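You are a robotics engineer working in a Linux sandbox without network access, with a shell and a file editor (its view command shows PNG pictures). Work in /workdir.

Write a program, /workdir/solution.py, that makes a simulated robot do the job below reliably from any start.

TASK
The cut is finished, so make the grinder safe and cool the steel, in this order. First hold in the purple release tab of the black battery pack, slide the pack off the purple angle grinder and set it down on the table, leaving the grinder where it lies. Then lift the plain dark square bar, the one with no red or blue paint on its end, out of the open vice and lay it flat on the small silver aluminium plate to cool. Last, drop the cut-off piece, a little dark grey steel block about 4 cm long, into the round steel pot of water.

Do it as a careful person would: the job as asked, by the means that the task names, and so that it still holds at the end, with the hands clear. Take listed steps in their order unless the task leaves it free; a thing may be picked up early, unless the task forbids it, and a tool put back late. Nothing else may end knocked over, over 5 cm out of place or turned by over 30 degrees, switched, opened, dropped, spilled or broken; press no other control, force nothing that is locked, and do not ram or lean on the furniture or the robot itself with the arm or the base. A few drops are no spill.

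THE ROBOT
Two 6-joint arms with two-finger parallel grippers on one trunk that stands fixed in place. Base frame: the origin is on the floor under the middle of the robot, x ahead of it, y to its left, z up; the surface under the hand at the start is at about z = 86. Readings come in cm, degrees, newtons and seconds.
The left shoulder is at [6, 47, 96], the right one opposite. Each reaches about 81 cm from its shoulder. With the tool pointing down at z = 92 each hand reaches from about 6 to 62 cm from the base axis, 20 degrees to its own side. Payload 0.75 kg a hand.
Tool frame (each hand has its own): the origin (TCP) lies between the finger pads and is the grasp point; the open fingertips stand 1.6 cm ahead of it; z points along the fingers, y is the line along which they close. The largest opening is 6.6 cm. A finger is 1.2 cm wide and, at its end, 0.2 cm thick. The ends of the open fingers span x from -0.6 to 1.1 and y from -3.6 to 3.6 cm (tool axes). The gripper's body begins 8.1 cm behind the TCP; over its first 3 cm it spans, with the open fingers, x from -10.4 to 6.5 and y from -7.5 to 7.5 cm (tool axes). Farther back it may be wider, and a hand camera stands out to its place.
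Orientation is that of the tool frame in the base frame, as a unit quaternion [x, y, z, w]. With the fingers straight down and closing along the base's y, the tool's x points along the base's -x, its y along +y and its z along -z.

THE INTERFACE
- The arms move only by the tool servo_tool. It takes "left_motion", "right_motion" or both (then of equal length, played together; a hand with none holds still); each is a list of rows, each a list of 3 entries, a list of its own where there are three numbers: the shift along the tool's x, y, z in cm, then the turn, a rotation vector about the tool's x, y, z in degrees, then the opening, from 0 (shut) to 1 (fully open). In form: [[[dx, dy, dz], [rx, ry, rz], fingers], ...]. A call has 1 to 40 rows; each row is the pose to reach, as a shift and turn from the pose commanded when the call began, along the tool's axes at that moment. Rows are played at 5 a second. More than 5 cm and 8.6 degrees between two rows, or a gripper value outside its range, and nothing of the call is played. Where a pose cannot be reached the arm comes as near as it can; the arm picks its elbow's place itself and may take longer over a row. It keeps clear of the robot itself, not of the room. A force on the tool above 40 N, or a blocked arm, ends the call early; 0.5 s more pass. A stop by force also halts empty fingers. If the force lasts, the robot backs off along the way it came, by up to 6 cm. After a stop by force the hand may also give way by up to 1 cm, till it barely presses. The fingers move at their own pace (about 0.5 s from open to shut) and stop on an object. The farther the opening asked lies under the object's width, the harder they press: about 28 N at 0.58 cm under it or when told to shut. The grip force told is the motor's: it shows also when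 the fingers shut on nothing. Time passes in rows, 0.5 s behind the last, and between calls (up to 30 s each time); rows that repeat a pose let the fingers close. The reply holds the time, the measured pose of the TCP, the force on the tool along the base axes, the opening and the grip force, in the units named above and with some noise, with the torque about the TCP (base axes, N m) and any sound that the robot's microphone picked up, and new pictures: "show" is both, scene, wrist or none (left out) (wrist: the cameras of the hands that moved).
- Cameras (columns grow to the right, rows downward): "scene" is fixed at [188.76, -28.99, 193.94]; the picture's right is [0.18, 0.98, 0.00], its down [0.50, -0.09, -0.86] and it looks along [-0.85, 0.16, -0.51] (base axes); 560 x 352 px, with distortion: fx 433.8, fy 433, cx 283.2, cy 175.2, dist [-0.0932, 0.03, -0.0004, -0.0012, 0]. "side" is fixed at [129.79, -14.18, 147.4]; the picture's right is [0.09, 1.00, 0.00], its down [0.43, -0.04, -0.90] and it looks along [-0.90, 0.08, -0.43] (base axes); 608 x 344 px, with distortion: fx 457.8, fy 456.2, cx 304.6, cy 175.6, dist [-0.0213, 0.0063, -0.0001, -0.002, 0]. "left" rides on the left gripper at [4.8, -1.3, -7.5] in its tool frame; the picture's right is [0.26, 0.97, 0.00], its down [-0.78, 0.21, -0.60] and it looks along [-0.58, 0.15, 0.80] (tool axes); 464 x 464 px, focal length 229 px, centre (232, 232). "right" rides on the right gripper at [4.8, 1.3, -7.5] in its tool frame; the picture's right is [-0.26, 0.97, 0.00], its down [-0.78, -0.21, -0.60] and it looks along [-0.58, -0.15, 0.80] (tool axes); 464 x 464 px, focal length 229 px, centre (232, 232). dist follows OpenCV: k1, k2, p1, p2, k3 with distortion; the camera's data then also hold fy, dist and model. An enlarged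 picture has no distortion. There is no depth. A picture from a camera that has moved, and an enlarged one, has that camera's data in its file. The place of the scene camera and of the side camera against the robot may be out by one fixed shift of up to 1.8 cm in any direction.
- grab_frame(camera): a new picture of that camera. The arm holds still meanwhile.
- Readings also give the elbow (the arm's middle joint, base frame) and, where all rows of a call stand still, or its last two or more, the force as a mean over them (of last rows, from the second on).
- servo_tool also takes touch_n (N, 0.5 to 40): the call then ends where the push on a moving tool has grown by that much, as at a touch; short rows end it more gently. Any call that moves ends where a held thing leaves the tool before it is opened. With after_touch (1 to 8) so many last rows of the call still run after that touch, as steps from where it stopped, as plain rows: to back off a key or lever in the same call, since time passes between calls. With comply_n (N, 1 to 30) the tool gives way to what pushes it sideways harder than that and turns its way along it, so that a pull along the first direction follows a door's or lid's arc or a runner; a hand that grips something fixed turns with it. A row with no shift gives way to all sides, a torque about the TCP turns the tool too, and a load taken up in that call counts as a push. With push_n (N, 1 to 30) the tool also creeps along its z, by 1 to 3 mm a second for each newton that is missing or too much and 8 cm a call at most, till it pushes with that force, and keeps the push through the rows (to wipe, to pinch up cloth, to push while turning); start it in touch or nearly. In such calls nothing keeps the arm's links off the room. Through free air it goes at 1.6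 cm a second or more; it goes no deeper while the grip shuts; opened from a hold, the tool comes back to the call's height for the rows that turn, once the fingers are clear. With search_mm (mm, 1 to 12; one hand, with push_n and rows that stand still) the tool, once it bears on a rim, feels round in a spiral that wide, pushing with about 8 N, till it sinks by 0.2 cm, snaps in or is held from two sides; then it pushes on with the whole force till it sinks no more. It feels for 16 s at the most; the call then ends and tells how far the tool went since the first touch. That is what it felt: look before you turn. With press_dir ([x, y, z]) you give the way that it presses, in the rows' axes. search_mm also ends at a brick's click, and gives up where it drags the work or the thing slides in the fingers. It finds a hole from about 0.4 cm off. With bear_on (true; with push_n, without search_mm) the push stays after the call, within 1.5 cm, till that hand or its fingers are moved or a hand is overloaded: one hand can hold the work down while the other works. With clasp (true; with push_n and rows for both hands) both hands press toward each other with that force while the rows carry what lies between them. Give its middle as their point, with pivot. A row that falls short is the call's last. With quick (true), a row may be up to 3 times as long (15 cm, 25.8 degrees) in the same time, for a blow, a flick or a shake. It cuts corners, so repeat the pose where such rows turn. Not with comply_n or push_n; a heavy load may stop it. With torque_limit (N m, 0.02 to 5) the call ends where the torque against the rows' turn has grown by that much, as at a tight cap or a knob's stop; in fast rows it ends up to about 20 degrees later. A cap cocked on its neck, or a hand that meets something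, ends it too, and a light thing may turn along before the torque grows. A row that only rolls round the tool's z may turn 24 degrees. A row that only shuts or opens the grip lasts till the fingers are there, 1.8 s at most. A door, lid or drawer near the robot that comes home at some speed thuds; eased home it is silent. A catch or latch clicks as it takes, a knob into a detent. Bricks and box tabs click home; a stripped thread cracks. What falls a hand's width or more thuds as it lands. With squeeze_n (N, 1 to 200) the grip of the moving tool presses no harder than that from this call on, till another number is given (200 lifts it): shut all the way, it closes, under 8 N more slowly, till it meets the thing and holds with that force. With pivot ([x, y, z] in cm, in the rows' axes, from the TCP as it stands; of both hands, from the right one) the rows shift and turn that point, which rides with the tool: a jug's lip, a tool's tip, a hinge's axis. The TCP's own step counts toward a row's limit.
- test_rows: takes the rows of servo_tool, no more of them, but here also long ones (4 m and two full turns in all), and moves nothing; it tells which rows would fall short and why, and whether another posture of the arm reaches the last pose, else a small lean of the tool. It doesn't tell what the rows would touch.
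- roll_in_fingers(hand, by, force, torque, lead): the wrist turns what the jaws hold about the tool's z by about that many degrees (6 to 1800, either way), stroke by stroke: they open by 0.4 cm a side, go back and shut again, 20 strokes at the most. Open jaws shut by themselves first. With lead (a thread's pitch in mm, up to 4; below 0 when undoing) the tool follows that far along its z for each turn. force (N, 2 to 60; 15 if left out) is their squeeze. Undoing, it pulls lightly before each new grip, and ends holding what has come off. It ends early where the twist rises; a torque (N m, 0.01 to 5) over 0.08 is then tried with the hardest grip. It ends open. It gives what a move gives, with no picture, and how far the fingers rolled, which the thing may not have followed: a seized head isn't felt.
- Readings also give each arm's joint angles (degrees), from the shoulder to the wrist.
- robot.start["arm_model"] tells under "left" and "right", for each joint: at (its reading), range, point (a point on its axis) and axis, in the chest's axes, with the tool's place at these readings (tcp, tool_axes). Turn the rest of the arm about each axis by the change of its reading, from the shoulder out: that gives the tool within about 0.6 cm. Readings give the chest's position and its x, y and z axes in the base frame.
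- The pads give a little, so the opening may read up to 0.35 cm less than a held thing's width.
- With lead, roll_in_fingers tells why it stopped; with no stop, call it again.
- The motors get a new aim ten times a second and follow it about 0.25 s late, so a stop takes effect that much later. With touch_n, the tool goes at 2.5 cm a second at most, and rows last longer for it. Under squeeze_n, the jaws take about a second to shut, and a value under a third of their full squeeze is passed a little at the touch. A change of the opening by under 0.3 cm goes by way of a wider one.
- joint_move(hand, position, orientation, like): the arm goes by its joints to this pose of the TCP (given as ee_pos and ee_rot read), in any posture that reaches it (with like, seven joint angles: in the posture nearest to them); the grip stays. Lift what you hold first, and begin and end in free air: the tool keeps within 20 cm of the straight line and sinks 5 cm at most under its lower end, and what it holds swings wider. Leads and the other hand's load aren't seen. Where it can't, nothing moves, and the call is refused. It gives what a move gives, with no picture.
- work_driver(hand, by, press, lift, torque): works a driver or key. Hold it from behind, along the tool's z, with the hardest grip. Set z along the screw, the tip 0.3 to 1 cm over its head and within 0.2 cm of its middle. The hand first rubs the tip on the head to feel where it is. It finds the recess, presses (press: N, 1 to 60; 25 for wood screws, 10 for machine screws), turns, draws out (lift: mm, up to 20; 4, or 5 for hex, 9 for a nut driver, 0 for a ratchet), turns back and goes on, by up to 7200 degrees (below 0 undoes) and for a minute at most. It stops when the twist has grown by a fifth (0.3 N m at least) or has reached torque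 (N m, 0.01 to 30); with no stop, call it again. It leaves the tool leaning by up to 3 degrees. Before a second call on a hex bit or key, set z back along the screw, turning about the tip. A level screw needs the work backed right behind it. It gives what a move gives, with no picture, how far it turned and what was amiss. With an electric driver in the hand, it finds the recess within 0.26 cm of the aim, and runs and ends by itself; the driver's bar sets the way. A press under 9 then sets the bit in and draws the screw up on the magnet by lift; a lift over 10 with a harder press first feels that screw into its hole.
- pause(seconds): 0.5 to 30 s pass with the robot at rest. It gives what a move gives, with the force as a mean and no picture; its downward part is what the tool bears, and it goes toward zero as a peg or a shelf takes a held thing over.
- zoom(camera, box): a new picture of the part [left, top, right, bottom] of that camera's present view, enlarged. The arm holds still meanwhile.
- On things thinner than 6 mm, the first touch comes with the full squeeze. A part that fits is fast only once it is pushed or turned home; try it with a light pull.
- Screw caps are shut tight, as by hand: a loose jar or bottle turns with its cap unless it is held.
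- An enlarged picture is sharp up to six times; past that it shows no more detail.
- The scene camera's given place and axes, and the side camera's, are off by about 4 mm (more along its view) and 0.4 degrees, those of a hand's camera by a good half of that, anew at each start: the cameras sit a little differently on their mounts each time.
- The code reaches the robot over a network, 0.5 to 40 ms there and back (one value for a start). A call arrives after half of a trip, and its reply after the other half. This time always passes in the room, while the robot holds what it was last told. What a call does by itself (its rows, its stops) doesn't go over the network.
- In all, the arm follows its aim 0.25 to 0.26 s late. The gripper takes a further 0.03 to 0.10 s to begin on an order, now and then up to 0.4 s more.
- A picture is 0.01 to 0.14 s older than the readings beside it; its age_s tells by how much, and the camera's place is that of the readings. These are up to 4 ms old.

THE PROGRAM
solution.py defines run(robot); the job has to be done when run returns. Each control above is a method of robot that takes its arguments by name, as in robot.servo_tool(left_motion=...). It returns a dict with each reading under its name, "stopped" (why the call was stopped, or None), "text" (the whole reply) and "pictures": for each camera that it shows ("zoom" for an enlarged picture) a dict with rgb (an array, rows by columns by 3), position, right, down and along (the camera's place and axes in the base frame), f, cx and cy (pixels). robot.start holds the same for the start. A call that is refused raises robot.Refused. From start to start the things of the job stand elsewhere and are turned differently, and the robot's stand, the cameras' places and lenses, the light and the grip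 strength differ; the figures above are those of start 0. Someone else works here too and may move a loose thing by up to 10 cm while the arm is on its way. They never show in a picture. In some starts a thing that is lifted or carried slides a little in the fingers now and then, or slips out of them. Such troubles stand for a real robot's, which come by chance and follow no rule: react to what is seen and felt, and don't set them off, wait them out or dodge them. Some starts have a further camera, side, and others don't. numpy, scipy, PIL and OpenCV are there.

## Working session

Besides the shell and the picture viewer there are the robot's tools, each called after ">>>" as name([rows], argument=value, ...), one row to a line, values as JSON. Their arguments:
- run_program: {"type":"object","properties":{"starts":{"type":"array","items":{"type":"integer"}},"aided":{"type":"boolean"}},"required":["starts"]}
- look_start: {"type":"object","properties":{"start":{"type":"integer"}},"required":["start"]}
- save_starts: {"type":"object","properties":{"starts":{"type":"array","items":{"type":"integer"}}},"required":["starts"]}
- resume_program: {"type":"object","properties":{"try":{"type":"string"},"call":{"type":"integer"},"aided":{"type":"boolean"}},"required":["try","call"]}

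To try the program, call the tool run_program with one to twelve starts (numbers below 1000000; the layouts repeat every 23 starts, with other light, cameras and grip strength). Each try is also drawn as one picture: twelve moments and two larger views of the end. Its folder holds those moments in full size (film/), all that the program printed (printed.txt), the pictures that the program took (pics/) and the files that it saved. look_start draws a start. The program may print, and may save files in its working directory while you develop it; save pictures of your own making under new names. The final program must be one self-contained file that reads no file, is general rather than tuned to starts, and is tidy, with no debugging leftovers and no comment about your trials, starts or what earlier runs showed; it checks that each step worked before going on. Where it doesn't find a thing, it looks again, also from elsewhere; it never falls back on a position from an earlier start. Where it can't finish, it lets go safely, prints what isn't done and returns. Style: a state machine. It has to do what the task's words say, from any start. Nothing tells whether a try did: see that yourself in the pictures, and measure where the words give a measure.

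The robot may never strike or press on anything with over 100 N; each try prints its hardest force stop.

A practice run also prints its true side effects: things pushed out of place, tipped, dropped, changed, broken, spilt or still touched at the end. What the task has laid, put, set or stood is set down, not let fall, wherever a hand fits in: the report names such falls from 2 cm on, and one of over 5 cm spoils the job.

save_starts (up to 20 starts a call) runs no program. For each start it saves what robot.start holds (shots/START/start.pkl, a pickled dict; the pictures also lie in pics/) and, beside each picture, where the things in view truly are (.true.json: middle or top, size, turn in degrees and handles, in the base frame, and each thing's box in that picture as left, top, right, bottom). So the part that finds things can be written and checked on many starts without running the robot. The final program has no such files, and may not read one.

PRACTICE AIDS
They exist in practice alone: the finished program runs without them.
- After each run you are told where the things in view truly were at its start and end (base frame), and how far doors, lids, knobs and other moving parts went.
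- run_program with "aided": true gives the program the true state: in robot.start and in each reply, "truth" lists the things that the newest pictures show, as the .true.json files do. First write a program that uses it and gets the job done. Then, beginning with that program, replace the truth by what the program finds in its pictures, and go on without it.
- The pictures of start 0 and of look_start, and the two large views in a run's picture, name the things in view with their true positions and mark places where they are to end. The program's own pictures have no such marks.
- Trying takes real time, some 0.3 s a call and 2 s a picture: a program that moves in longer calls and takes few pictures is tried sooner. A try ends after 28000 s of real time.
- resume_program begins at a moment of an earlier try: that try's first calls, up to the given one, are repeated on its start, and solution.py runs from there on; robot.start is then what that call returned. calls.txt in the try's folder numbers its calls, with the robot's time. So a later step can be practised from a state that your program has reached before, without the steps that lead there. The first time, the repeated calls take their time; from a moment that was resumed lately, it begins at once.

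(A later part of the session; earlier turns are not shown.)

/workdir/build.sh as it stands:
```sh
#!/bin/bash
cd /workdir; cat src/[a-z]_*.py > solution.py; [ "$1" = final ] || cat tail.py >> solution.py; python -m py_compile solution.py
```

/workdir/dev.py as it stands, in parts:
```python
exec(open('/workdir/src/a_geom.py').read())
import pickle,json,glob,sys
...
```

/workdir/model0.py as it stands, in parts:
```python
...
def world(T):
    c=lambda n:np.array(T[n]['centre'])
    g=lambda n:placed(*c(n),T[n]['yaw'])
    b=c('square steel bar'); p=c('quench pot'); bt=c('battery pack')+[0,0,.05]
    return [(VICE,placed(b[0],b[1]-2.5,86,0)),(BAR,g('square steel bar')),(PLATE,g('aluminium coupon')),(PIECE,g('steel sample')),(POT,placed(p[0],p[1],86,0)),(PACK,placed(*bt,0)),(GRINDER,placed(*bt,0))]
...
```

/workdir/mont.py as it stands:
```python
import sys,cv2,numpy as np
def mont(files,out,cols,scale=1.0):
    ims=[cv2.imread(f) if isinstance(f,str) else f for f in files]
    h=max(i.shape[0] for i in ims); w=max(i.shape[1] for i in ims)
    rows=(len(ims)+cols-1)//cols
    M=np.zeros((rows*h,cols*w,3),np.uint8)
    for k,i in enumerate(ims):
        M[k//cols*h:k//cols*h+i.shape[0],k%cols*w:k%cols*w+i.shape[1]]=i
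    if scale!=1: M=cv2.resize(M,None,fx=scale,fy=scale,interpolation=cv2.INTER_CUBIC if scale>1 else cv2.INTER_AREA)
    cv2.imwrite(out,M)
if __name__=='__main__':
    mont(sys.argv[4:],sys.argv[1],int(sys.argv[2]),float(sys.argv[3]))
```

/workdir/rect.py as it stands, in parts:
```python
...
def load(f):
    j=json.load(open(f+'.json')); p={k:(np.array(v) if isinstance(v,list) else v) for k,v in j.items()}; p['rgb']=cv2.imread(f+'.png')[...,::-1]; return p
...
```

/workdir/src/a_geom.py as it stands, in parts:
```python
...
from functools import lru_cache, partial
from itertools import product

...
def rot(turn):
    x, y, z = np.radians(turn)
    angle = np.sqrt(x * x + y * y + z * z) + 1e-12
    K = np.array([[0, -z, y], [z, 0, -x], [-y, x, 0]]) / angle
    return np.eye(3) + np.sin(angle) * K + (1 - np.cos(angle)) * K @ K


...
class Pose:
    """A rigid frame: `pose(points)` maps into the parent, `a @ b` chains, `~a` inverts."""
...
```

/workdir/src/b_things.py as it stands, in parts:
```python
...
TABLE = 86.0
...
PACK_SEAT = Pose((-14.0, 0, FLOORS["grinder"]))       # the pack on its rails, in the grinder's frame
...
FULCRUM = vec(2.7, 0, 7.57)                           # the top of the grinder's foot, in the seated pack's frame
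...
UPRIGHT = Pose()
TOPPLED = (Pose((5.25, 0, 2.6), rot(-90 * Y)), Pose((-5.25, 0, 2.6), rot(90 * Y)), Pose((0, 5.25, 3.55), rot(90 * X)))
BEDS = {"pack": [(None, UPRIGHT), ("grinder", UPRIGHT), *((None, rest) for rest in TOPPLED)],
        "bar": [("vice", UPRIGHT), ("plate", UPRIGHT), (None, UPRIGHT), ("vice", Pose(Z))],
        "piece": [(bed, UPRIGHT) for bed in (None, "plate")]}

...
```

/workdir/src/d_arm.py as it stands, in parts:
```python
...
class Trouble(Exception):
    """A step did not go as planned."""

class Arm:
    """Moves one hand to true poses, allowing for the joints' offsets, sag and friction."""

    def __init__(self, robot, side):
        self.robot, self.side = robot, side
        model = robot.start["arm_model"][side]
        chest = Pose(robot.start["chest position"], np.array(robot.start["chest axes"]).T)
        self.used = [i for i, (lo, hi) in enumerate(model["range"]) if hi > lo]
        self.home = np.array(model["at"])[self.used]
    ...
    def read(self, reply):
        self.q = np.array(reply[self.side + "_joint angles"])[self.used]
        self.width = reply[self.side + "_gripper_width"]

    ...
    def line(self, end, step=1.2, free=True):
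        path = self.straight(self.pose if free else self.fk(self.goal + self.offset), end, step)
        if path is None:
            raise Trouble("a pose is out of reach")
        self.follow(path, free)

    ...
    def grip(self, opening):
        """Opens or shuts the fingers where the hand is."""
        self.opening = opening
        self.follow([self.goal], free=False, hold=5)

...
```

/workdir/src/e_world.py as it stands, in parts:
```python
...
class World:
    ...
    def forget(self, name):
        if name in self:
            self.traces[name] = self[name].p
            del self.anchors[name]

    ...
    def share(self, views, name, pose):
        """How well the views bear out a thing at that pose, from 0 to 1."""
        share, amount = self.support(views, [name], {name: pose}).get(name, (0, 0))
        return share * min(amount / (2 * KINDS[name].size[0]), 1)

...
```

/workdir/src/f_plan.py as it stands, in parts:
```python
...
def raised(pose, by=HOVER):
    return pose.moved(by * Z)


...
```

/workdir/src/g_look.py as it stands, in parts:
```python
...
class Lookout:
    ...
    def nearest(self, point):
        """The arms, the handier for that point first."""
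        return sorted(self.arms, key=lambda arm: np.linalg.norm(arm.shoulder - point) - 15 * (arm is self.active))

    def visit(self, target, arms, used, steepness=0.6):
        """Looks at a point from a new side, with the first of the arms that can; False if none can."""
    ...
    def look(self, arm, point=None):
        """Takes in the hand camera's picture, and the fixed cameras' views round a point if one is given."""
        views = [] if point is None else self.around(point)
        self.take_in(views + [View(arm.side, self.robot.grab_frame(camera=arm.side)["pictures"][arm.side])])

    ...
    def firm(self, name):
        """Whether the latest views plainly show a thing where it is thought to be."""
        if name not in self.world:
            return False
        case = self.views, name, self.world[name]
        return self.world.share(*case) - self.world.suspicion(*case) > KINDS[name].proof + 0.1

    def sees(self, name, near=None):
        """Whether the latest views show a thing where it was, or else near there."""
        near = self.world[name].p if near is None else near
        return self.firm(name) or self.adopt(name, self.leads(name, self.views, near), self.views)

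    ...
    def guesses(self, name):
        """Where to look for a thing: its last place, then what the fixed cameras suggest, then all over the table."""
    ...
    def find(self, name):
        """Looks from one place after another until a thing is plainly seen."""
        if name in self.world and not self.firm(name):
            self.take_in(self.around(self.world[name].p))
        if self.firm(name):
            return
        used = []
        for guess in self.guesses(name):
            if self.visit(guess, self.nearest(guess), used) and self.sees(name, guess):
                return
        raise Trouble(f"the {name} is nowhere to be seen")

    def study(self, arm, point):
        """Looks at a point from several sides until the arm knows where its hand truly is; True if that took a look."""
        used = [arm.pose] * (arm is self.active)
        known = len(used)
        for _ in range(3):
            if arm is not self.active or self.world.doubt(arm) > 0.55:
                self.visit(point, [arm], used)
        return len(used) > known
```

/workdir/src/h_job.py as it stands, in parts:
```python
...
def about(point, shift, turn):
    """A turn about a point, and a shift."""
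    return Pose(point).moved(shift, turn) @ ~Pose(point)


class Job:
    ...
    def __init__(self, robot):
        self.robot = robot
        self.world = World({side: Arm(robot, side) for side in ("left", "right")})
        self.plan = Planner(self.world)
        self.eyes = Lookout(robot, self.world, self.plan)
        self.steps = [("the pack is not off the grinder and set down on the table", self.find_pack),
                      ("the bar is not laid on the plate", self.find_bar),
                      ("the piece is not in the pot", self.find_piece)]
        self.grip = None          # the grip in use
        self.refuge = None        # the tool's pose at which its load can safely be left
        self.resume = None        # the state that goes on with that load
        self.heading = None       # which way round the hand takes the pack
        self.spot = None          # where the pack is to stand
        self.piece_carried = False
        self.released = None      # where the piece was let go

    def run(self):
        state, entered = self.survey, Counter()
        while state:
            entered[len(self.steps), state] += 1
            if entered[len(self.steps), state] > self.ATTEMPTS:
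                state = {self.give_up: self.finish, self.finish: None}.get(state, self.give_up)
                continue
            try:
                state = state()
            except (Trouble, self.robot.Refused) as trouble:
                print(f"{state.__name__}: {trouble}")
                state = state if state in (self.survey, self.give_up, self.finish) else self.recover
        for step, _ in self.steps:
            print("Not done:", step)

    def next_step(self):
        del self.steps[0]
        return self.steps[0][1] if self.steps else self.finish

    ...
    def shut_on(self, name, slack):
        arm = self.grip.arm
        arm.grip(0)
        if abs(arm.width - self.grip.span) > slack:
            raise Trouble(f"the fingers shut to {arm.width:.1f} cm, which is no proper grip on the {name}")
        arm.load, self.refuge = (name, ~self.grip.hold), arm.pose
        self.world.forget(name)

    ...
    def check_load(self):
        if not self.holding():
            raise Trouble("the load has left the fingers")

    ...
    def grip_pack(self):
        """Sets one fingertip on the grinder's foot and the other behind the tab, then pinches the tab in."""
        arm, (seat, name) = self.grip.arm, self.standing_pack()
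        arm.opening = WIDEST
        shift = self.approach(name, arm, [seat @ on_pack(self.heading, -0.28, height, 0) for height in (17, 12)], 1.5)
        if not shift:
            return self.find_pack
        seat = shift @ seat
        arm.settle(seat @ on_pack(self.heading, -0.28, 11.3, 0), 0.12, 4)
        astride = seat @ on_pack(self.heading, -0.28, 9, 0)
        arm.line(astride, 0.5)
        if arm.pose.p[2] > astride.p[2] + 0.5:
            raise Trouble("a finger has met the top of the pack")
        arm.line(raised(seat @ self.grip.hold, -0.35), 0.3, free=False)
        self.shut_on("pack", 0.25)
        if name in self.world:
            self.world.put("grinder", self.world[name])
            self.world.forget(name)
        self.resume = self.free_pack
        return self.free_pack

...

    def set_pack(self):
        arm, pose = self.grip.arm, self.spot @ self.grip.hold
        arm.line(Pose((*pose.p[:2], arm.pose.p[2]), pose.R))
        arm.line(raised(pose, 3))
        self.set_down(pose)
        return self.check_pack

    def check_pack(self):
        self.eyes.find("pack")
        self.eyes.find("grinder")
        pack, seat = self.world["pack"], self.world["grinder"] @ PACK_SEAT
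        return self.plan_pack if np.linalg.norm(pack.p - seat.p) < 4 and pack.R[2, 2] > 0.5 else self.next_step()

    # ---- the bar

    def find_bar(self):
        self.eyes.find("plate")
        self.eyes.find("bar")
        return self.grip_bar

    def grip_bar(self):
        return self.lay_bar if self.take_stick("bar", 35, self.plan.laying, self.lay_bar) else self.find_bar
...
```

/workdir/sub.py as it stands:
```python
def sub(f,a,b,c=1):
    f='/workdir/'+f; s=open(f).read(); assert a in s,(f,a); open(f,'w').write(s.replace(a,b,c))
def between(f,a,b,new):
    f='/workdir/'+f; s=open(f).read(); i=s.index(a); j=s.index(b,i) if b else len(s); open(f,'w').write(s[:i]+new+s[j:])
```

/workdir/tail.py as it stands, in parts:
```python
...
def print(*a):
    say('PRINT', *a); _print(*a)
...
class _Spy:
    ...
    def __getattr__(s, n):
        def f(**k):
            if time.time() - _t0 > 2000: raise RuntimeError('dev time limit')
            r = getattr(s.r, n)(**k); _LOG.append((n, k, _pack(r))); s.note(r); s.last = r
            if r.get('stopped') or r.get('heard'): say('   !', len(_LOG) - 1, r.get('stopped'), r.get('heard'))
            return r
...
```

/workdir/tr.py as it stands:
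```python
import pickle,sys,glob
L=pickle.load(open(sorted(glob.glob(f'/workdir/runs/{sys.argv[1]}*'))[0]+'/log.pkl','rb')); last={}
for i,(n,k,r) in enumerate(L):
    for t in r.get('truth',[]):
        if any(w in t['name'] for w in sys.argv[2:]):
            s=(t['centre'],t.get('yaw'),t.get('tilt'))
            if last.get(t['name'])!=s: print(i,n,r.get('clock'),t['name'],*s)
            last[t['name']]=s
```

```bash
cd /workdir && cat > t19.py <<'EOF'
import pickle,sys,numpy as np,re
np.set_printoptions(precision=2,suppress=True,linewidth=200)
for run in sys.argv[1:]:
    L=pickle.load(open(f'runs/{run}/log.pkl','rb')); txt=open(f'runs/{run}/out.txt').read()
    for m in re.finditer(r'== free_pack call (\d+)',txt):
        c=int(m[1]); print(run,c); T={}
        for i in range(0,c+6):
            r=L[i][2]; T.update({t['name']:t for t in r.get('truth',[])})
            if i>=c-2 and 'right_gripper_width' in r:
                tab=T.get('battery release tab',{})
                print('  ',i,r['right_gripper_width'],r['right_grip_force'],np.array(r['right_ee_pos'])-T['battery pack']['centre'],T['battery pack']['centre'],T['battery pack']['tilt'],[v for k,v in tab.items() if k not in('name','centre','box','size','yaw','tilt')][:2],np.array(r['right_wrist_torque']),r.get('heard'))
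                if 'pop' in str(r.get('heard')): break
EOF
python t19.py 035_start15 038_start16 031_start57 038_start2 | cut -c1-190
```

```text
035_start15 19
   17 6.61 0.1 [-0.66  0.38  5.28] [38.3, -20.5, 92.1] 0 [[[35.2, -20.5, 96.5]], 'turns'] [-0.15  0.37  0.08] None
   18 6.54 0.1 [-0.21  0.43  4.78] [38.3, -20.5, 92.1] 0 [[[35.2, -20.5, 96.5]], 'turns'] [-0.11 -0.61 -0.13] None
   19 5.46 31.0 [-0.16  0.45  4.76] [38.3, -20.5, 92.1] 0 [[[35.5, -20.5, 96.6]], 'turns'] [ 0.2  -1.3  -0.16] click
   20 5.47 31.0 [-0.08  0.45  4.7 ] [38.4, -20.4, 92.1] 0 [[[35.7, -20.4, 96.6]], 'turns'] [-0.01 -1.06 -0.26] None
   21 5.52 31.0 [0.09 0.4  4.76] [38.6, -20.2, 92.2] 2 [[[36.0, -20.2, 96.7]], 'turns'] [-0.24 -1.27 -0.17] None
   22 5.63 30.6 [0.1  0.39 4.95] [38.7, -20.2, 92.1] 1 [[[36.1, -20.2, 96.6]], 'turns'] [-0.17 -2.14 -0.26] None
   23 5.72 30.7 [0.22 0.4  5.14] [38.7, -20.2, 92.1] 1 [[[36.1, -20.2, 96.6]], 'turns'] [-0.11 -1.58 -0.24] None
   24 5.75 31.3 [0.35 0.39 5.3 ] [38.7, -20.2, 92.1] 1 [[[36.1, -20.2, 96.6]], 'turns'] [-0.21 -1.66 -0.32] None
035_start15 49
   47 6.6 0.0 [-0.85  0.48  5.29] [38.7, -20.5, 92.1] 0 [[[35.6, -20.6, 96.5]], 'turns'] [-0.21  0.4   0.03] None
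   48 6.53 0.1 [-0.36  0.64  4.79] [38.7, -20.5, 92.1] 0 [[[35.6, -20.6, 96.5]], 'turns'] [-0.09 -0.64 -0.13] None
   49 5.48 30.5 [-0.17  0.64  4.74] [38.7, -20.5, 92.1] 0 [[[35.9, -20.6, 96.6]], 'turns'] [ 0.17 -1.2  -0.08] click
   50 5.49 31.1 [-0.13  0.68  4.7 ] [39.0, -20.4, 92.1] 0 [[[36.2, -20.4, 96.6]], 'turns'] [ 0.16 -1.26 -0.33] None
   51 5.56 30.7 [-0.1   0.65  4.82] [39.1, -20.3, 92.1] 0 [[[36.3, -20.3, 96.6]], 'turns'] [-0.09 -2.15 -0.31] None
   52 5.52 30.5 [0.21 0.64 4.89] [39.0, -20.3, 92.2] 4 [[[36.5, -20.3, 96.8]], 'turns'] [-0.11 -0.8  -0.2 ] pop
038_start16 20
   18 6.59 0.0 [-0.4   0.03  5.08] [38.3, -15.5, 92.1] 0 [[[35.2, -15.5, 96.5]], 'turns'] [-0.27  0.38 -0.01] None
   19 6.52 0.1 [0.   0.16 4.41] [38.3, -15.5, 92.1] 0 [[[35.2, -15.5, 96.5]], 'turns'] [ 0.08 -0.58 -0.13] None
   20 5.49 25.0 [0.03 0.2  4.4 ] [38.3, -15.5, 92.1] 0 [[[35.5, -15.5, 96.6]], 'turns'] [-0.54  0.02  0.01] click
   21 5.49 25.1 [0.06 0.21 4.36] [38.4, -15.4, 92.1] 0 [[[35.6, -15.4, 96.6]], 'turns'] [ 0.06 -1.01 -0.22] None
   22 5.58 25.1 [0.18 0.19 4.45] [38.5, -15.2, 92.1] 0 [[[35.8, -15.2, 96.6]], 'turns'] [ 0.08 -1.94 -0.38] None
   23 5.63 25.3 [0.33 0.21 4.51] [38.6, -15.2, 92.2] 2 [[[36.0, -15.2, 96.7]], 'turns'] [-0.25 -0.82 -0.07] None
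   24 5.72 24.9 [0.33 0.22 4.73] [38.7, -15.2, 92.1] 1 [[[36.0, -15.2, 96.6]], 'turns'] [ 0.03 -1.46 -0.27] None
   25 5.76 24.6 [0.44 0.22 4.86] [38.7, -15.2, 92.1] 1 [[[36.0, -15.2, 96.6]], 'turns'] [ 0.04 -1.54 -0.28] None
038_start16 52
   50 6.6 0.0 [-0.41  0.    5.09] [38.7, -15.4, 92.1] 0 [[[35.6, -15.4, 96.5]], 'turns'] [-0.3   0.36 -0.02] None
   51 6.56 0.1 [0.   0.03 4.43] [38.7, -15.4, 92.1] 0 [[[35.6, -15.4, 96.5]], 'turns'] [ 0.06 -0.63 -0.11] None
   52 5.46 25.1 [0.07 0.05 4.38] [38.7, -15.4, 92.1] 0 [[[36.0, -15.4, 96.6]], 'turns'] [-0.17  0.1   0.01] click
   53 5.48 25.2 [0.12 0.04 4.35] [38.9, -15.2, 92.1] 0 [[[36.2, -15.2, 96.6]], 'turns'] [ 0.18 -0.85 -0.26] None
   54 5.57 24.5 [0.16 0.03 4.42] [39.0, -15.1, 92.1] 0 [[[36.3, -15.1, 96.6]], 'turns'] [ 0.07 -1.96 -0.27] None
   55 5.58 25.0 [0.43 0.03 4.51] [39.0, -15.1, 92.2] 3 [[[36.5, -15.1, 96.8]], 'turns'] [ 0.09 -0.87 -0.17] pop
031_start57 24
   22 6.62 0.0 [-0.6   0.63  5.2 ] [38.3, -20.5, 92.1] 0 [[[35.2, -20.5, 96.5]], 'turns'] [-0.16  0.32 -0.05] None
   23 6.58 0.2 [-0.15  0.59  4.63] [38.3, -20.5, 92.1] 0 [[[35.2, -20.5, 96.5]], 'turns'] [ 0.03 -0.5  -0.03] None
   24 5.5 31.4 [-0.16  0.62  4.62] [38.3, -20.5, 92.1] 0 [[[35.6, -20.5, 96.6]], 'turns'] [-0.34 -0.39 -0.03] click
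   25 5.48 32.1 [-0.1   0.64  4.58] [38.5, -20.4, 92.1] 0 [[[35.8, -20.4, 96.6]], 'turns'] [ 0.02 -0.96 -0.29] None
   26 5.55 32.1 [0.   0.52 4.56] [38.7, -20.2, 92.2] 1 [[[36.1, -20.2, 96.7]], 'turns'] [-0.28 -1.61 -0.2 ] None
   27 5.63 31.6 [0.09 0.56 4.65] [38.9, -20.2, 92.2] 2 [[[36.3, -20.2, 96.7]], 'turns'] [-0.08 -1.09 -0.14] None
   28 5.7 31.8 [0.09 0.55 4.84] [39.0, -20.2, 92.1] 1 [[[36.3, -20.2, 96.6]], 'turns'] [-0.07 -1.66 -0.21] None
   29 5.75 32.3 [0.19 0.53 4.89] [39.0, -20.2, 92.1] 1 [[[36.3, -20.2, 96.6]], 'turns'] [-0.03 -1.82 -0.22] None
031_start57 57
   55 6.61 0.1 [-0.68  0.57  5.41] [38.8, -20.8, 92.1] 0 [[[35.7, -20.8, 96.5]], 'turns'] [-0.15  0.34  0.01] None
   56 6.52 0.1 [-0.26  0.64  4.57] [38.8, -20.8, 92.1] 0 [[[35.7, -20.8, 96.5]], 'turns'] [-0.03 -0.51 -0.05] None
   57 5.48 31.2 [-0.19  0.67  4.58] [38.8, -20.8, 92.1] 0 [[[36.0, -20.8, 96.6]], 'turns'] [-0.45 -0.07  0.03] click
   58 5.48 31.9 [-0.15  0.6   4.56] [38.8, -20.7, 92.1] 0 [[[36.0, -20.8, 96.6]], 'turns'] [-0.33 -0.11  0.19] None
   59 5.53 32.0 [-0.04  0.63  4.49] [38.9, -20.5, 92.2] 0 [[[36.2, -20.5, 96.6]], 'turns'] [-0.05 -2.2  -0.28] None
   60 5.52 32.3 [0.22 0.59 4.6 ] [38.8, -20.5, 92.2] 4 [[[36.4, -20.6, 96.8]], 'turns'] [-0.09 -0.63 -0.03] pop
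038_start2 26
   24 6.6 0.0 [-0.26 -0.11  5.37] [38.3, -25.5, 92.1] 0 [[[35.2, -25.5, 96.5]], 'turns'] [-0.35  0.31 -0.01] None
   25 6.55 0.0 [0.14 0.01 4.53] [38.3, -25.5, 92.1] 0 [[[35.2, -25.5, 96.5]], 'turns'] [-0.05 -0.45 -0.09] None
   26 5.48 20.9 [0.15 0.04 4.54] [38.3, -25.5, 92.1] 0 [[[35.5, -25.5, 96.6]], 'turns'] [ 0.29 -0.86 -0.12] click
   27 5.51 21.0 [ 0.22 -0.01  4.52] [38.4, -25.4, 92.1] 0 [[[35.7, -25.4, 96.6]], 'turns'] [ 0.13 -0.66 -0.14] None
   28 5.6 20.9 [0.24 0.04 4.6 ] [38.7, -25.3, 92.1] 0 [[[36.0, -25.3, 96.6]], 'turns'] [-0.01 -1.84 -0.21] None
   29 5.61 21.3 [0.4  0.03 4.66] [38.8, -25.3, 92.2] 2 [[[36.2, -25.3, 96.7]], 'turns'] [-0.04 -0.78 -0.11] pop
038_start2 49
   47 6.53 0.1 [-0.3  -0.16  5.4 ] [35.7, -25.4, 92.1] 0 [[[32.6, -25.4, 96.5]], 'turns'] [-0.34  0.31  0.  ] None
   48 6.45 0.0 [ 0.14 -0.19  4.52] [35.7, -25.4, 92.1] 0 [[[32.6, -25.4, 96.5]], 'turns'] [ 0.   -0.65 -0.09] None
   49 5.51 21.1 [ 0.15 -0.15  4.48] [35.7, -25.4, 92.1] 0 [[[32.9, -25.4, 96.6]], 'turns'] [-0.2  -0.61 -0.03] click
   50 5.51 20.8 [ 0.19 -0.17  4.49] [35.9, -25.3, 92.1] 0 [[[33.1, -25.3, 96.6]], 'turns'] [ 0.13 -0.76 -0.19] None
   51 5.57 21.2 [ 0.21 -0.17  4.62] [36.2, -25.2, 92.1] 0 [[[33.4, -25.2, 96.6]], 'turns'] [-0.03 -1.85 -0.19] None
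   52 5.6 20.8 [ 0.4  -0.16  4.65] [36.2, -25.2, 92.2] 3 [[[33.6, -25.2, 96.7]], 'turns'] [-0.03 -0.61 -0.13] pop
```

```bash
cd /workdir && python - <<'EOF'
import pickle
for run,names in (('038_start3',('battery pack',)),('038_start12',('steel sample',)),('038_start14',('battery pack',))):
  L=pickle.load(open(f'/workdir/runs/{run}/log.pkl','rb')); last={}; out=[]
  for i,(n,k,r) in enumerate(L):
    for t in r.get('truth',[]):
        if t['name'] in names:
            s=(t['centre'],t.get('yaw'),t.get('tilt'))
            if last.get(t['name'])!=s: out.append((i,n,t['name'],*s))
            last[t['name']]=s
  print(run,*out[-4:],sep='\n  ')
EOF
grep -n 'leads pack' runs/038_start3/out.txt | head -4; grep -n 'view' runs/038_start3/out.txt | sed -n '20,26p' | cut -c1-60; sed -n '/DROP at/,$p' runs/038_start12/out.txt | grep -E 'DROP|leads piece|sees piece|pot floor' | head -14 | cut -c1-150; python mont.py v/m.png 3 0.9 runs/038_start3/o02[0-5].jpg
```

```text
038_start3
  (31, 'servo_tool', 'battery pack', [38.3, -20.5, 93.8], 0.0, 1)
  (35, 'servo_tool', 'battery pack', [38.3, -20.6, 101.4], -1.0, 2)
  (36, 'servo_tool', 'battery pack', [37.4, -24.3, 101.5], -1.0, 2)
  (37, 'servo_tool', 'battery pack', [36.7, -25.6, 91.8], 0.0, 11)
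038_start12
  (65, 'servo_tool', 'steel sample', [34.2, 7.0, 93.0], 18.0, 0)
  (66, 'servo_tool', 'steel sample', [36.1, 0.9, 110.0], 26.0, 8)
  (67, 'servo_tool', 'steel sample', [139.2, -7.0, 4.1], -55.0, 85)
  (68, 'servo_tool', 'steel sample', [151.5, -4.0, 0.6], -165.0, 90)
038_start14
  (27, 'servo_tool', 'battery pack', [38.2, -20.5, 94.2], 0.0, 1)
  (31, 'servo_tool', 'battery pack', [38.2, -20.6, 101.3], 0.0, 1)
  (32, 'servo_tool', 'battery pack', [38.6, -24.5, 101.5], 0.0, 2)
  (33, 'servo_tool', 'battery pack', [32.0, -25.1, 89.3], -172.0, 91)
70:   leads pack 0.42[ 0.29 -0.81  2.03] 0.30[ 19.01   4.55 172.56] 0.27[ 18.89   3.67 -97.44]
76:   leads pack 0.43[ 0.05 -0.93  2.03] 0.31[   3.01    0.82 -169.17] 0.30[  -1.75   -0.39 -174.58]
82:   leads pack 0.46[28.09  3.92 85.95] 0.44[ 0.09 -0.92  2.03] 0.39[  -0.07   -0.92 -177.96]
87:   leads pack 0.46[  13.56    4.42 -174.58] 0.35[22.18  5.03  3.39] 0.33[ 20.05   3.54 -95.42]
69:   view 19 call 43 right vice 0.71/99 pot 0.82/51 bar 0.7
73:   view 20 call 47 scene vice 0.81/107 pot 0.74/24 bar 0.
74:   view 21 call 47 side vice 0.77/281 pot 0.76/128 bar 0.
75:   view 22 call 47 right vice 0.80/49 pot 0.86/12 bar 0.8
78:   view 23 call 51 scene vice 0.79/182 pot 0.80/6 bar 0.8
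79:   view 24 call 51 scene vice 0.79/208 pot 0.83/72 bar 0.
80:   view 25 call 51 side vice 0.79/244 pot 0.90/90 bar 0.7
DROP at [ 43.56 -32.27 106.03]
   sees piece True 0.72 [-0.36  0.12  0.22]
   sees piece True 0.79 [-0.35  0.1   0.22]
DROP at [ 35.73   0.99 111.71]
   pot floor 0.03
   pot floor 0.04
   pot floor 0.05
   leads piece 0.51[-110.53    3.77  -55.71] 0.46[-113.65    4.77  -15.  ] 0.33[-116.37   -6.51  -31.42]
   sees piece True 0.51 [-109.41    2.38  -56.11]
   pot floor 0.05
   pot floor 0.06
   pot floor 0.05
   leads piece 0.54[-110.34    3.58  -49.29] 0.46[-113.28    4.76  -18.57] 0.38[-115.02   -6.84  -30.  ]
   sees piece True 0.32 [-109.27    2.44  -55.09]
```

View /workdir/v/m.png

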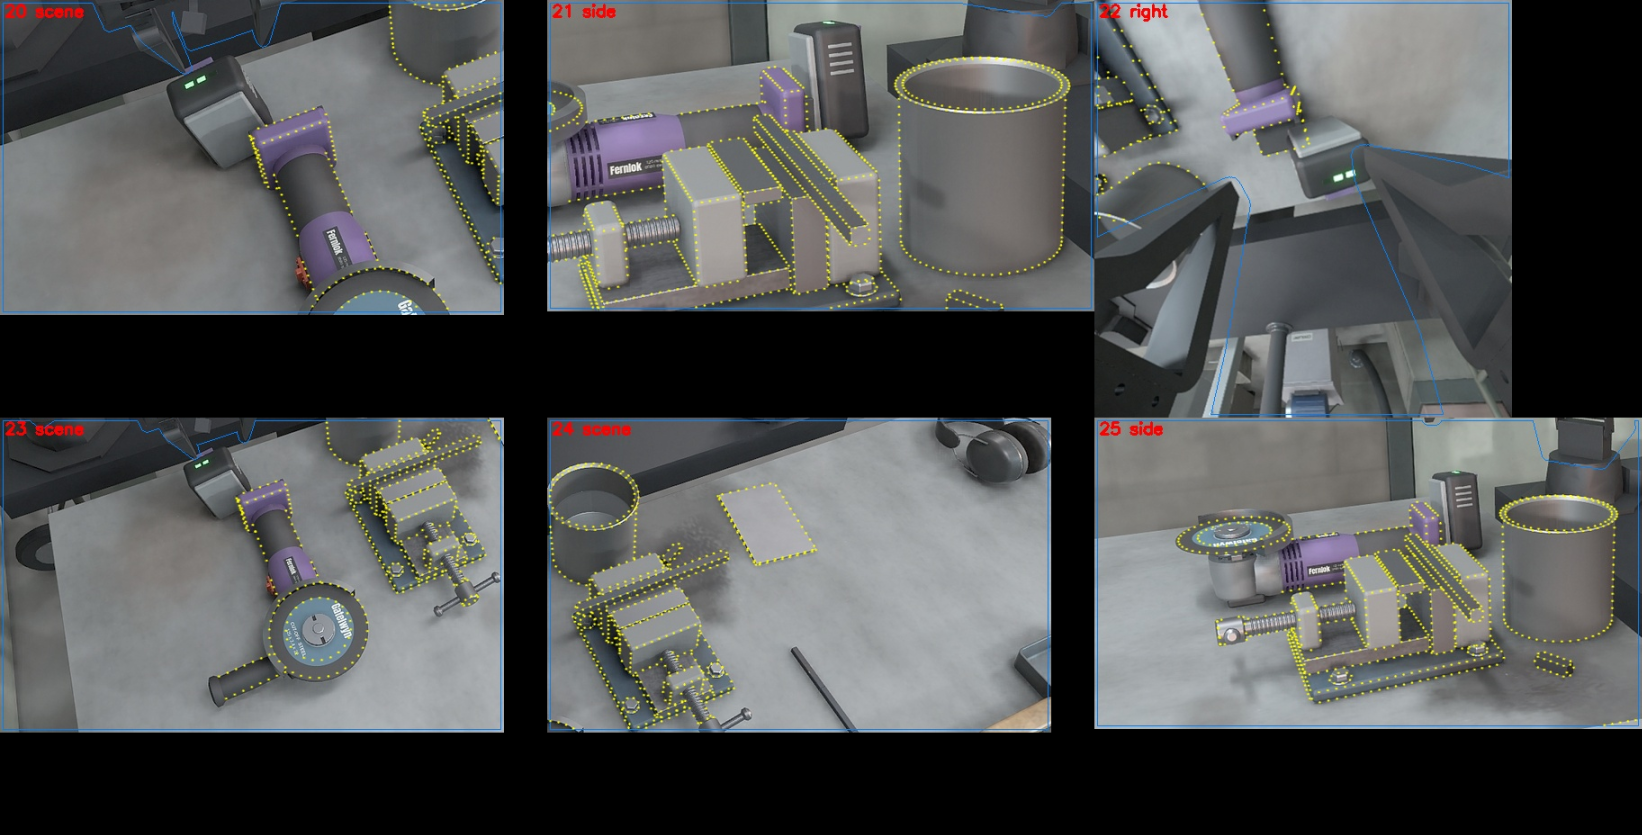

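```bash
cd /workdir && python - <<'EOF'
from sub import *
between('src/b_things.py','TOPPLED = ','        "bar": [(','''TOPPLED = (Pose((5.25, 0, 2.6), rot(-90 * Y)), Pose((-5.25, 0, 2.6), rot(90 * Y)), Pose((0, 5.25, 3.55), rot(90 * X)))
PROPPED = (Pose(0.6 * Z, rot(10 * X)), Pose(0.6 * Z, rot(-10 * X)), Pose(0.45 * Z, rot(-10 * Y)))
BEDS = {"pack": [(None, UPRIGHT), ("grinder", UPRIGHT), *((None, rest) for rest in TOPPLED + PROPPED)],
''')
sub('src/d_arm.py','''class Arm:''','''class Lost(Trouble):
    """A thing was sought everywhere in vain."""


class Arm:''')
between('src/g_look.py','        used = []\n        for guess in self.guesses(name):','    def study(','''        used = []
        for guess in chain(self.guesses(name), self.guesses(name)):
            for _ in range(2):
                if not (self.visit(guess, self.nearest(guess), used) and self.sees(name, guess)):
                    break
                if self.firm(name):
                    return
                guess = self.world[name].p
            self.world.forget(name)
        raise Lost(f"the {name} is nowhere to be seen")

''')
sub('src/a_geom.py','import product','import chain, product')
sub('src/h_job.py','''                state = state if state in (self.survey, self.give_up, self.finish) else self.recover
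''','''                if state not in (self.survey, self.give_up, self.finish):
                    state = self.give_up if isinstance(trouble, Lost) else self.recover
''')
sub('src/h_job.py','''        self.spot = None  ''','''        self.taken = None         # the pack's pose when it was gripped
        self.spot = None  ''')
between('src/h_job.py','        self.resume = self.free_pack\n','    def set_pack(','''        self.taken, self.resume = seat, self.free_pack
        return self.free_pack

    def latched(self):
        """The pack pops as it comes free and snaps as it latches."""
        return self.grip.arm.heard.rfind("pop") <= self.grip.arm.heard.rfind("snap")

    def free_pack(self):
        """Levers the pack over its detent; the front fingertip holds the grinder down, and a push adds to the grip."""
        levers = [about(FULCRUM, (push, 0, -0.55), lean * Y) for push in (0.7, 1.3) for lean in range(0, 13, 3)]
        while self.latched():
            if not levers:
                self.resume = None
                raise Trouble("the pack does not come free")
            self.grip.arm.line(self.taken @ levers.pop(0) @ self.grip.hold, 0.5, free=False)
        self.resume = self.slide_pack
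        return self.slide_pack

    def slide_pack(self):
        arm, grinder = self.grip.arm, self.world["grinder"]
        arm.line(raised(self.taken @ self.grip.hold, 3), 0.3)
        self.check_load()
        self.eyes.look(arm, self.taken.p)
        lying, *tipped = (self.world.share(self.eyes.views, "grinder", self.world["grinder"] @ about(15 * X, 0, tilt * Y))
                          for tilt in (0, 3, 4, 5, 6))
        if self.latched() or max(tipped) > lying + 0.05:
            arm.heard, self.resume = "", None
            raise Trouble("the pack still hangs on the grinder")
        arm.line(raised(self.taken @ self.grip.hold, 9.5), 0.6)
        self.refuge, self.resume = self.spot @ self.grip.hold, self.set_pack
        return self.set_pack

''')
sub('src/h_job.py','arm, grinder = self.grip.arm, self.world["grinder"]','arm = self.grip.arm')
between('src/h_job.py','    def check_pack(','    # ---- the bar','''    def check_pack(self):
        try:
            self.eyes.find("pack")
        except Lost:
            print("The pack is off the grinder, but is not seen on the table")
            return self.next_step()
        self.eyes.find("grinder")
        pack, seat = self.world["pack"], self.world["grinder"] @ PACK_SEAT
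        on_grinder = np.linalg.norm(pack.p - seat.p) < 4 or pack.p[2] > TABLE + 0.3
        return self.plan_pack if on_grinder and pack.R[2, 2] > 0.5 else self.next_step()

''')
EOF
for r in 035_start7 035_start8 035_start15; do python tr.py $r sample | head -3; done; sed -n '/== grip_piece/,/== drop_piece/p' runs/035_start8/out.txt | grep -v '  view' | head -24 | cut -c1-170
```

```text
0 start 0.0 steel sample [38.0, 10.1, 86.6] 66.0 0
70 servo_tool 184.1 steel sample [46.5, 13.9, 86.6] 61.0 0
91 servo_tool 243.5 steel sample [46.5, 13.9, 86.6] 62.0 0
0 start 0.0 steel sample [38.2, 12.7, 86.6] -120.0 0
102 servo_tool 263.1 steel sample [38.2, 12.7, 89.5] -120.0 0
103 servo_tool 264.8 steel sample [38.7, 13.5, 93.4] -120.0 0
0 start 0.0 steel sample [43.8, 17.7, 86.6] -163.0 0
102 servo_tool 264.3 steel sample [48.8, 14.3, 86.6] -165.0 0
114 servo_tool 291.0 steel sample [48.8, 14.3, 86.6] -166.0 0
== grip_piece call 74 t 456
   grip ('left', array([0. , 0. , 1.9]), array([ 0.57,  0.  , -0.82]), array([0.82, 0.  , 0.57]), np.float64(3.4000000000000004))
   raised [-0.09  0.09  9.99] [-0.07  0.02 10.  ]
   go left [58.05 18.4  93.64] z [ 0.57 -0.08 -0.82] q [  34.   30.   76.  -22.   43. -145.] err [ 0.09 -0.04 -0.06]
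   firm piece False 0.44 0.02 [ 23.83   5.16 -67.8 ]
   leads piece 0.64[19.22 17.11 17.14] 0.25[ 23.78   5.11 -57.86] 0.24[22.18 12.05 45.  ]
   sees piece True 0.67 [19.33 17.51 19.  ]
      line 78 [58.05 18.4  93.64] err [-0.1  -0.09 -0.33] [-0.27  0.66 -0.06] F [ 20.5 -12.6  -1.7] w 3.34
== find_piece call 78 t 477
   firm piece False 0.01 0.00 [19.33 17.51 19.  ]
   leads piece 0.53[ 25.43   5.25 -55.72] 0.37[ 10.61  10.71 -80.01] 0.30[ 7.95 18.83 -8.57]
   sees piece True 0.66 [ 23.86   5.09 -63.18]
   firm piece False 0.66 0.08 [ 23.86   5.09 -63.18]
   go left [ 51.74  17.79 103.8 ] z [ 0.64  0.   -0.77] q [  42.   16.   81.  -31.   56. -130.] err [-0.12  0.11  0.11]
   firm piece False 0.72 0.42 [ 23.83   5.07 -61.91]
   leads piece 0.23[10.36 18.04 -6.43] 0.23[11.44 -3.07 17.14] 0.20[20.86 -6.93 28.57]
   sees piece False 0.72 [ 23.83   5.07 -61.91]
   go left [ 53.18  22.92 103.85] z [ 0.3  -0.17 -0.94] q [26. 21. 68.  2. 72. -6.] err [-0.02  0.05 -0.05]
   firm piece False 0.72 0.33 [ 23.84   5.05 -61.41]
   leads piece 0.28[ 18.42  -5.47 -62.14] 0.25[ 23.98   4.99 -60.  ] 0.23[27.8  -8.57 30.  ]
   sees piece False 0.72 [ 23.84   5.05 -61.41]
   leads piece 0.66[-0.3   0.07  0.72] 0.54[ 25.3    4.99 -58.56] 0.29[-18.24  32.49  30.  ]
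   go left [ 37.9   16.31 106.28] z [ 0.  0. -1.] q [ 44.  17.  66.  -0.  97. -48.] err [ 0.12 -0.04  0.19]
   leads piece 0.72[-0.3   0.07 -1.42] 0.24[  2.8  -12.89  30.  ] 0.24[ -3.46  -7.29 -76.44]
```

```bash
cd /workdir && sed -i 's/> 2000: raise/> 3000: raise/' tail.py && ./build.sh && cat hook3.py >> solution.py && python -m py_compile solution.py
```

```text
(no output)
```

>>> run_program(starts=[3,2,26,0], aided=true)

```text
start 3: the program ran to its end; ended at 1079 s after 380 calls; force stops 0; side effects: steel sample is still touched; picture: runs/039_start3/film.png
truly, at the start (base frame, cm): angle grinder middle [52.4, -24.7, 90.8], turned 0.0 degrees; square steel bar middle [47.6, 2.5, 95.1], turned 90.0 degrees; aluminium coupon middle [38.4, 27.3, 86.2], turned 172.0 degrees; steel sample middle [38.4, 10.5, 86.6], turned 120.0 degrees; quench pot middle [33.0, 0.0, 92.5], turned 90.0 degrees; battery release tab middle [35.5, -20.5, 96.2], turned to -0.0 degrees (shut 0.0, open 14.0); battery pack middle [38.3, -20.5, 92.1], turned 0.0 degrees; vice jaw middle [54.0, 0.0, 92.5], slid to 3.0 (shut 0.0, open 3.2)
truly, at the end (base frame, cm): angle grinder middle [52.7, -24.6, 90.8], turned 0.0 degrees; square steel bar middle [47.6, 2.5, 95.1], turned 90.0 degrees; aluminium coupon middle [38.4, 27.3, 86.2], turned 172.0 degrees; steel sample middle [-0.3, 11.3, 14.6], turned -145.0 degrees; quench pot middle [33.0, 0.0, 92.5], turned 90.0 degrees; battery pack middle [27.6, -23.2, 88.6], turned 177.0 degrees; ear defenders middle [40.0, 70.0, 90.1], turned 90.0 degrees
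truly, parts that move: battery release tab turns from 0 (shut) to 14 (open) degrees: -0 at the start, -0 to 14 on the way, -0 at the end; vice jaw slides from 0 (shut) to 32 (open) mm: 30 at the start, 30 to 30 on the way, 30 at the end; grinder switch slides from 0 (shut) to 12 (open) mm: 0 at the start, 0 to 0 on the way, 0 at the end; cut-off disc turns from 0 (shut) to 360 (open) degrees: 0 at the start, 0 to 0 on the way, -0 at the end; vice screw handle turns from 0 (shut) to 2880 (open) degrees: 2700 at the start, 2700 to 2700 on the way, 2700 at the end
set_pack: dev drop
drop_piece: dev drop
grip_piece: there is no way to grip the piece
grip_piece: there is no way to grip the piece
check_piece: the piece is nowhere to be seen
Not done: the piece is not in the pot

start 2: the program ran to its end; ended at 566 s after 215 calls; force stops 0; side effects: none; picture: runs/039_start2/film.png
truly, at the start (base frame, cm): angle grinder middle [52.4, -29.7, 90.8], turned 0.0 degrees; square steel bar middle [47.6, -2.5, 95.1], turned 90.0 degrees; aluminium coupon middle [42.8, 28.5, 86.2], turned -66.0 degrees; steel sample middle [39.0, 14.8, 86.6], turned 155.0 degrees; quench pot middle [33.0, -5.0, 92.5], turned 90.0 degrees; battery release tab middle [35.5, -25.5, 96.2], turned to -0.0 degrees (shut 0.0, open 14.0); battery pack middle [38.3, -25.5, 92.1], turned 0.0 degrees; vice jaw middle [54.0, -5.0, 92.5], slid to 3.0 (shut 0.0, open 3.2)
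truly, at the end (base frame, cm): angle grinder middle [52.6, -29.7, 90.8], turned 0.0 degrees; square steel bar middle [47.6, -2.5, 95.1], turned 90.0 degrees; aluminium coupon middle [42.8, 28.5, 86.2], turned -66.0 degrees; steel sample middle [37.4, 5.5, 86.6], turned 141.0 degrees; quench pot middle [33.0, -5.0, 92.5], turned 90.0 degrees; battery release tab middle [33.5, -42.9, 95.3], turned to -0.0 degrees (shut 0.0, open 14.0); battery pack middle [36.2, -42.7, 91.2], turned 5.0 degrees; ear defenders middle [40.0, 65.0, 90.1], turned 90.0 degrees
truly, parts that move: battery release tab turns from 0 (shut) to 14 (open) degrees: -0 at the start, -0 to 14 on the way, -0 at the end; vice jaw slides from 0 (shut) to 32 (open) mm: 30 at the start, 30 to 30 on the way, 30 at the end; grinder switch slides from 0 (shut) to 12 (open) mm: 0 at the start, 0 to 0 on the way, 0 at the end; cut-off disc turns from 0 (shut) to 360 (open) degrees: 0 at the start, 0 to 0 on the way, 0 at the end; vice screw handle turns from 0 (shut) to 2880 (open) degrees: 2700 at the start, 2700 to 2700 on the way, 2700 at the end
slide_pack: the pack still hangs on the grinder
set_pack: dev drop
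drop_piece: dev drop
Not done: the piece is not in the pot

start 26: the program ran to its end; ended at 243 s after 86 calls; force stops 0; side effects: none; picture: runs/039_start26/film.png
truly, at the start (base frame, cm): angle grinder middle [52.4, -24.7, 90.8], turned 0.0 degrees; square steel bar middle [47.6, 2.5, 95.1], turned 90.0 degrees; aluminium coupon middle [38.4, 27.3, 86.2], turned 172.0 degrees; steel sample middle [38.4, 10.5, 86.6], turned 120.0 degrees; quench pot middle [33.0, 0.0, 92.5], turned 90.0 degrees; battery release tab middle [35.5, -20.5, 96.2], turned to -0.0 degrees (shut 0.0, open 14.0); battery pack middle [38.3, -20.5, 92.1], turned 0.0 degrees; ear defenders middle [40.0, 70.0, 90.1], turned 90.0 degrees; vice jaw middle [54.0, 0.0, 92.5], slid to 3.0 (shut 0.0, open 3.2)
truly, at the end (base frame, cm): angle grinder middle [52.7, -24.6, 90.8], turned 0.0 degrees; square steel bar middle [47.6, 2.5, 95.1], turned 90.0 degrees; aluminium coupon middle [38.4, 27.3, 86.2], turned 172.0 degrees; steel sample middle [33.0, -2.7, 87.0], turned 117.0 degrees; quench pot middle [33.0, 0.0, 92.5], turned 90.0 degrees; battery release tab middle [49.7, -31.5, 91.4], turned to -0.0 degrees (shut 0.0, open 14.0); battery pack middle [46.1, -29.9, 88.6], turned 76.0 degrees; ear defenders middle [40.0, 70.0, 90.1], turned 90.0 degrees
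truly, parts that move: battery release tab turns from 0 (shut) to 14 (open) degrees: -0 at the start, -0 to 14 on the way, -0 at the end; vice jaw slides from 0 (shut) to 32 (open) mm: 30 at the start, 30 to 30 on the way, 30 at the end; grinder switch slides from 0 (shut) to 12 (open) mm: 0 at the start, 0 to 0 on the way, 0 at the end; cut-off disc turns from 0 (shut) to 360 (open) degrees: 0 at the start, 0 to 0 on the way, -0 at the end; vice screw handle turns from 0 (shut) to 2880 (open) degrees: 2700 at the start, 2700 to 2700 on the way, 2700 at the end
set_pack: dev drop
drop_piece: dev drop

start 0: the program ran to its end; ended at 874 s after 135 calls; force stops 0; side effects: none; picture: runs/039_start0/film.png
truly, at the start (base frame, cm): angle grinder middle [52.4, -34.7, 90.8], turned 0.0 degrees; square steel bar middle [47.6, -7.5, 95.1], turned 90.0 degrees; aluminium coupon middle [39.6, 24.0, 86.2], turned 44.0 degrees; steel sample middle [34.1, 8.0, 86.6], turned -49.0 degrees; quench pot middle [33.0, -10.0, 92.5], turned 90.0 degrees; battery release tab middle [35.5, -30.5, 96.2], turned to -0.0 degrees (shut 0.0, open 14.0); battery pack middle [38.3, -30.5, 92.1], turned 0.0 degrees; ear defenders middle [40.0, 60.0, 90.1], turned 90.0 degrees; vice jaw middle [54.0, -10.0, 92.5], slid to 3.0 (shut 0.0, open 3.2); cut-off disc middle [65.4, -30.5, 94.3], turned to 0.0 degrees (shut 0.0, open 360.0); vice screw handle middle [65.0, -10.0, 91.6], turned to 2700.0 degrees (shut 0.0, open 2880.0)
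truly, at the end (base frame, cm): angle grinder middle [53.0, -34.6, 90.8], turned 0.0 degrees; square steel bar middle [47.6, -7.5, 95.1], turned 90.0 degrees; aluminium coupon middle [39.6, 24.0, 86.2], turned 44.0 degrees; steel sample middle [34.1, 8.0, 86.6], turned -49.0 degrees; quench pot middle [33.0, -10.0, 92.5], turned 90.0 degrees; battery pack middle [32.0, -34.8, 89.4], turned -85.0 degrees; cut-off disc middle [66.0, -30.5, 94.3], turned to 0.0 degrees (shut 0.0, open 360.0); vice jaw middle [54.0, -10.0, 92.5], slid to 3.0 (shut 0.0, open 3.2); ear defenders middle [40.0, 60.0, 90.1], turned 90.0 degrees; vice screw handle middle [65.0, -10.0, 91.6], turned to 2700.0 degrees (shut 0.0, open 2880.0)
truly, parts that move: battery release tab turns from 0 (shut) to 14 (open) degrees: -0 at the start, -0 to 14 on the way, -0 at the end; vice jaw slides from 0 (shut) to 32 (open) mm: 30 at the start, 30 to 30 on the way, 30 at the end; cut-off disc turns from 0 (shut) to 360 (open) degrees: 0 at the start, 0 to 0 on the way, 0 at the end; vice screw handle turns from 0 (shut) to 2880 (open) degrees: 2700 at the start, 2700 to 2700 on the way, 2700 at the end; grinder switch slides from 0 (shut) to 12 (open) mm: 0 at the start, 0 to 0 on the way, 0 at the end
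set_pack: dev drop
, *a, **k); return r
  File "solution.py", line 1082, in go
    arm.swing(self.plan.route(arm, goal))
    ~~~~~~~~~^^^^^^^^^^^^^^^^^^^^^^^^^^^^
  File "solution.py", line 609, in swing
    self.follow(path[first:first + 24])
    ~~~~~~~~~~~^^^^^^^^^^^^^^^^^^^^^^^^
  File "solution.py", line 574, in follow
    reply = self.robot.servo_tool(**{self.side + "_motion": rows + rows[-1:] * hold})
  File "solution.py", line 1605, in f
    if time.time() - _t0 > 3000: raise RuntimeError('dev time limit')
                                 ^^^^^^^^^^^^^^^^^^^^^^^^^^^^^^^^^^^^
RuntimeError: dev time limit
```

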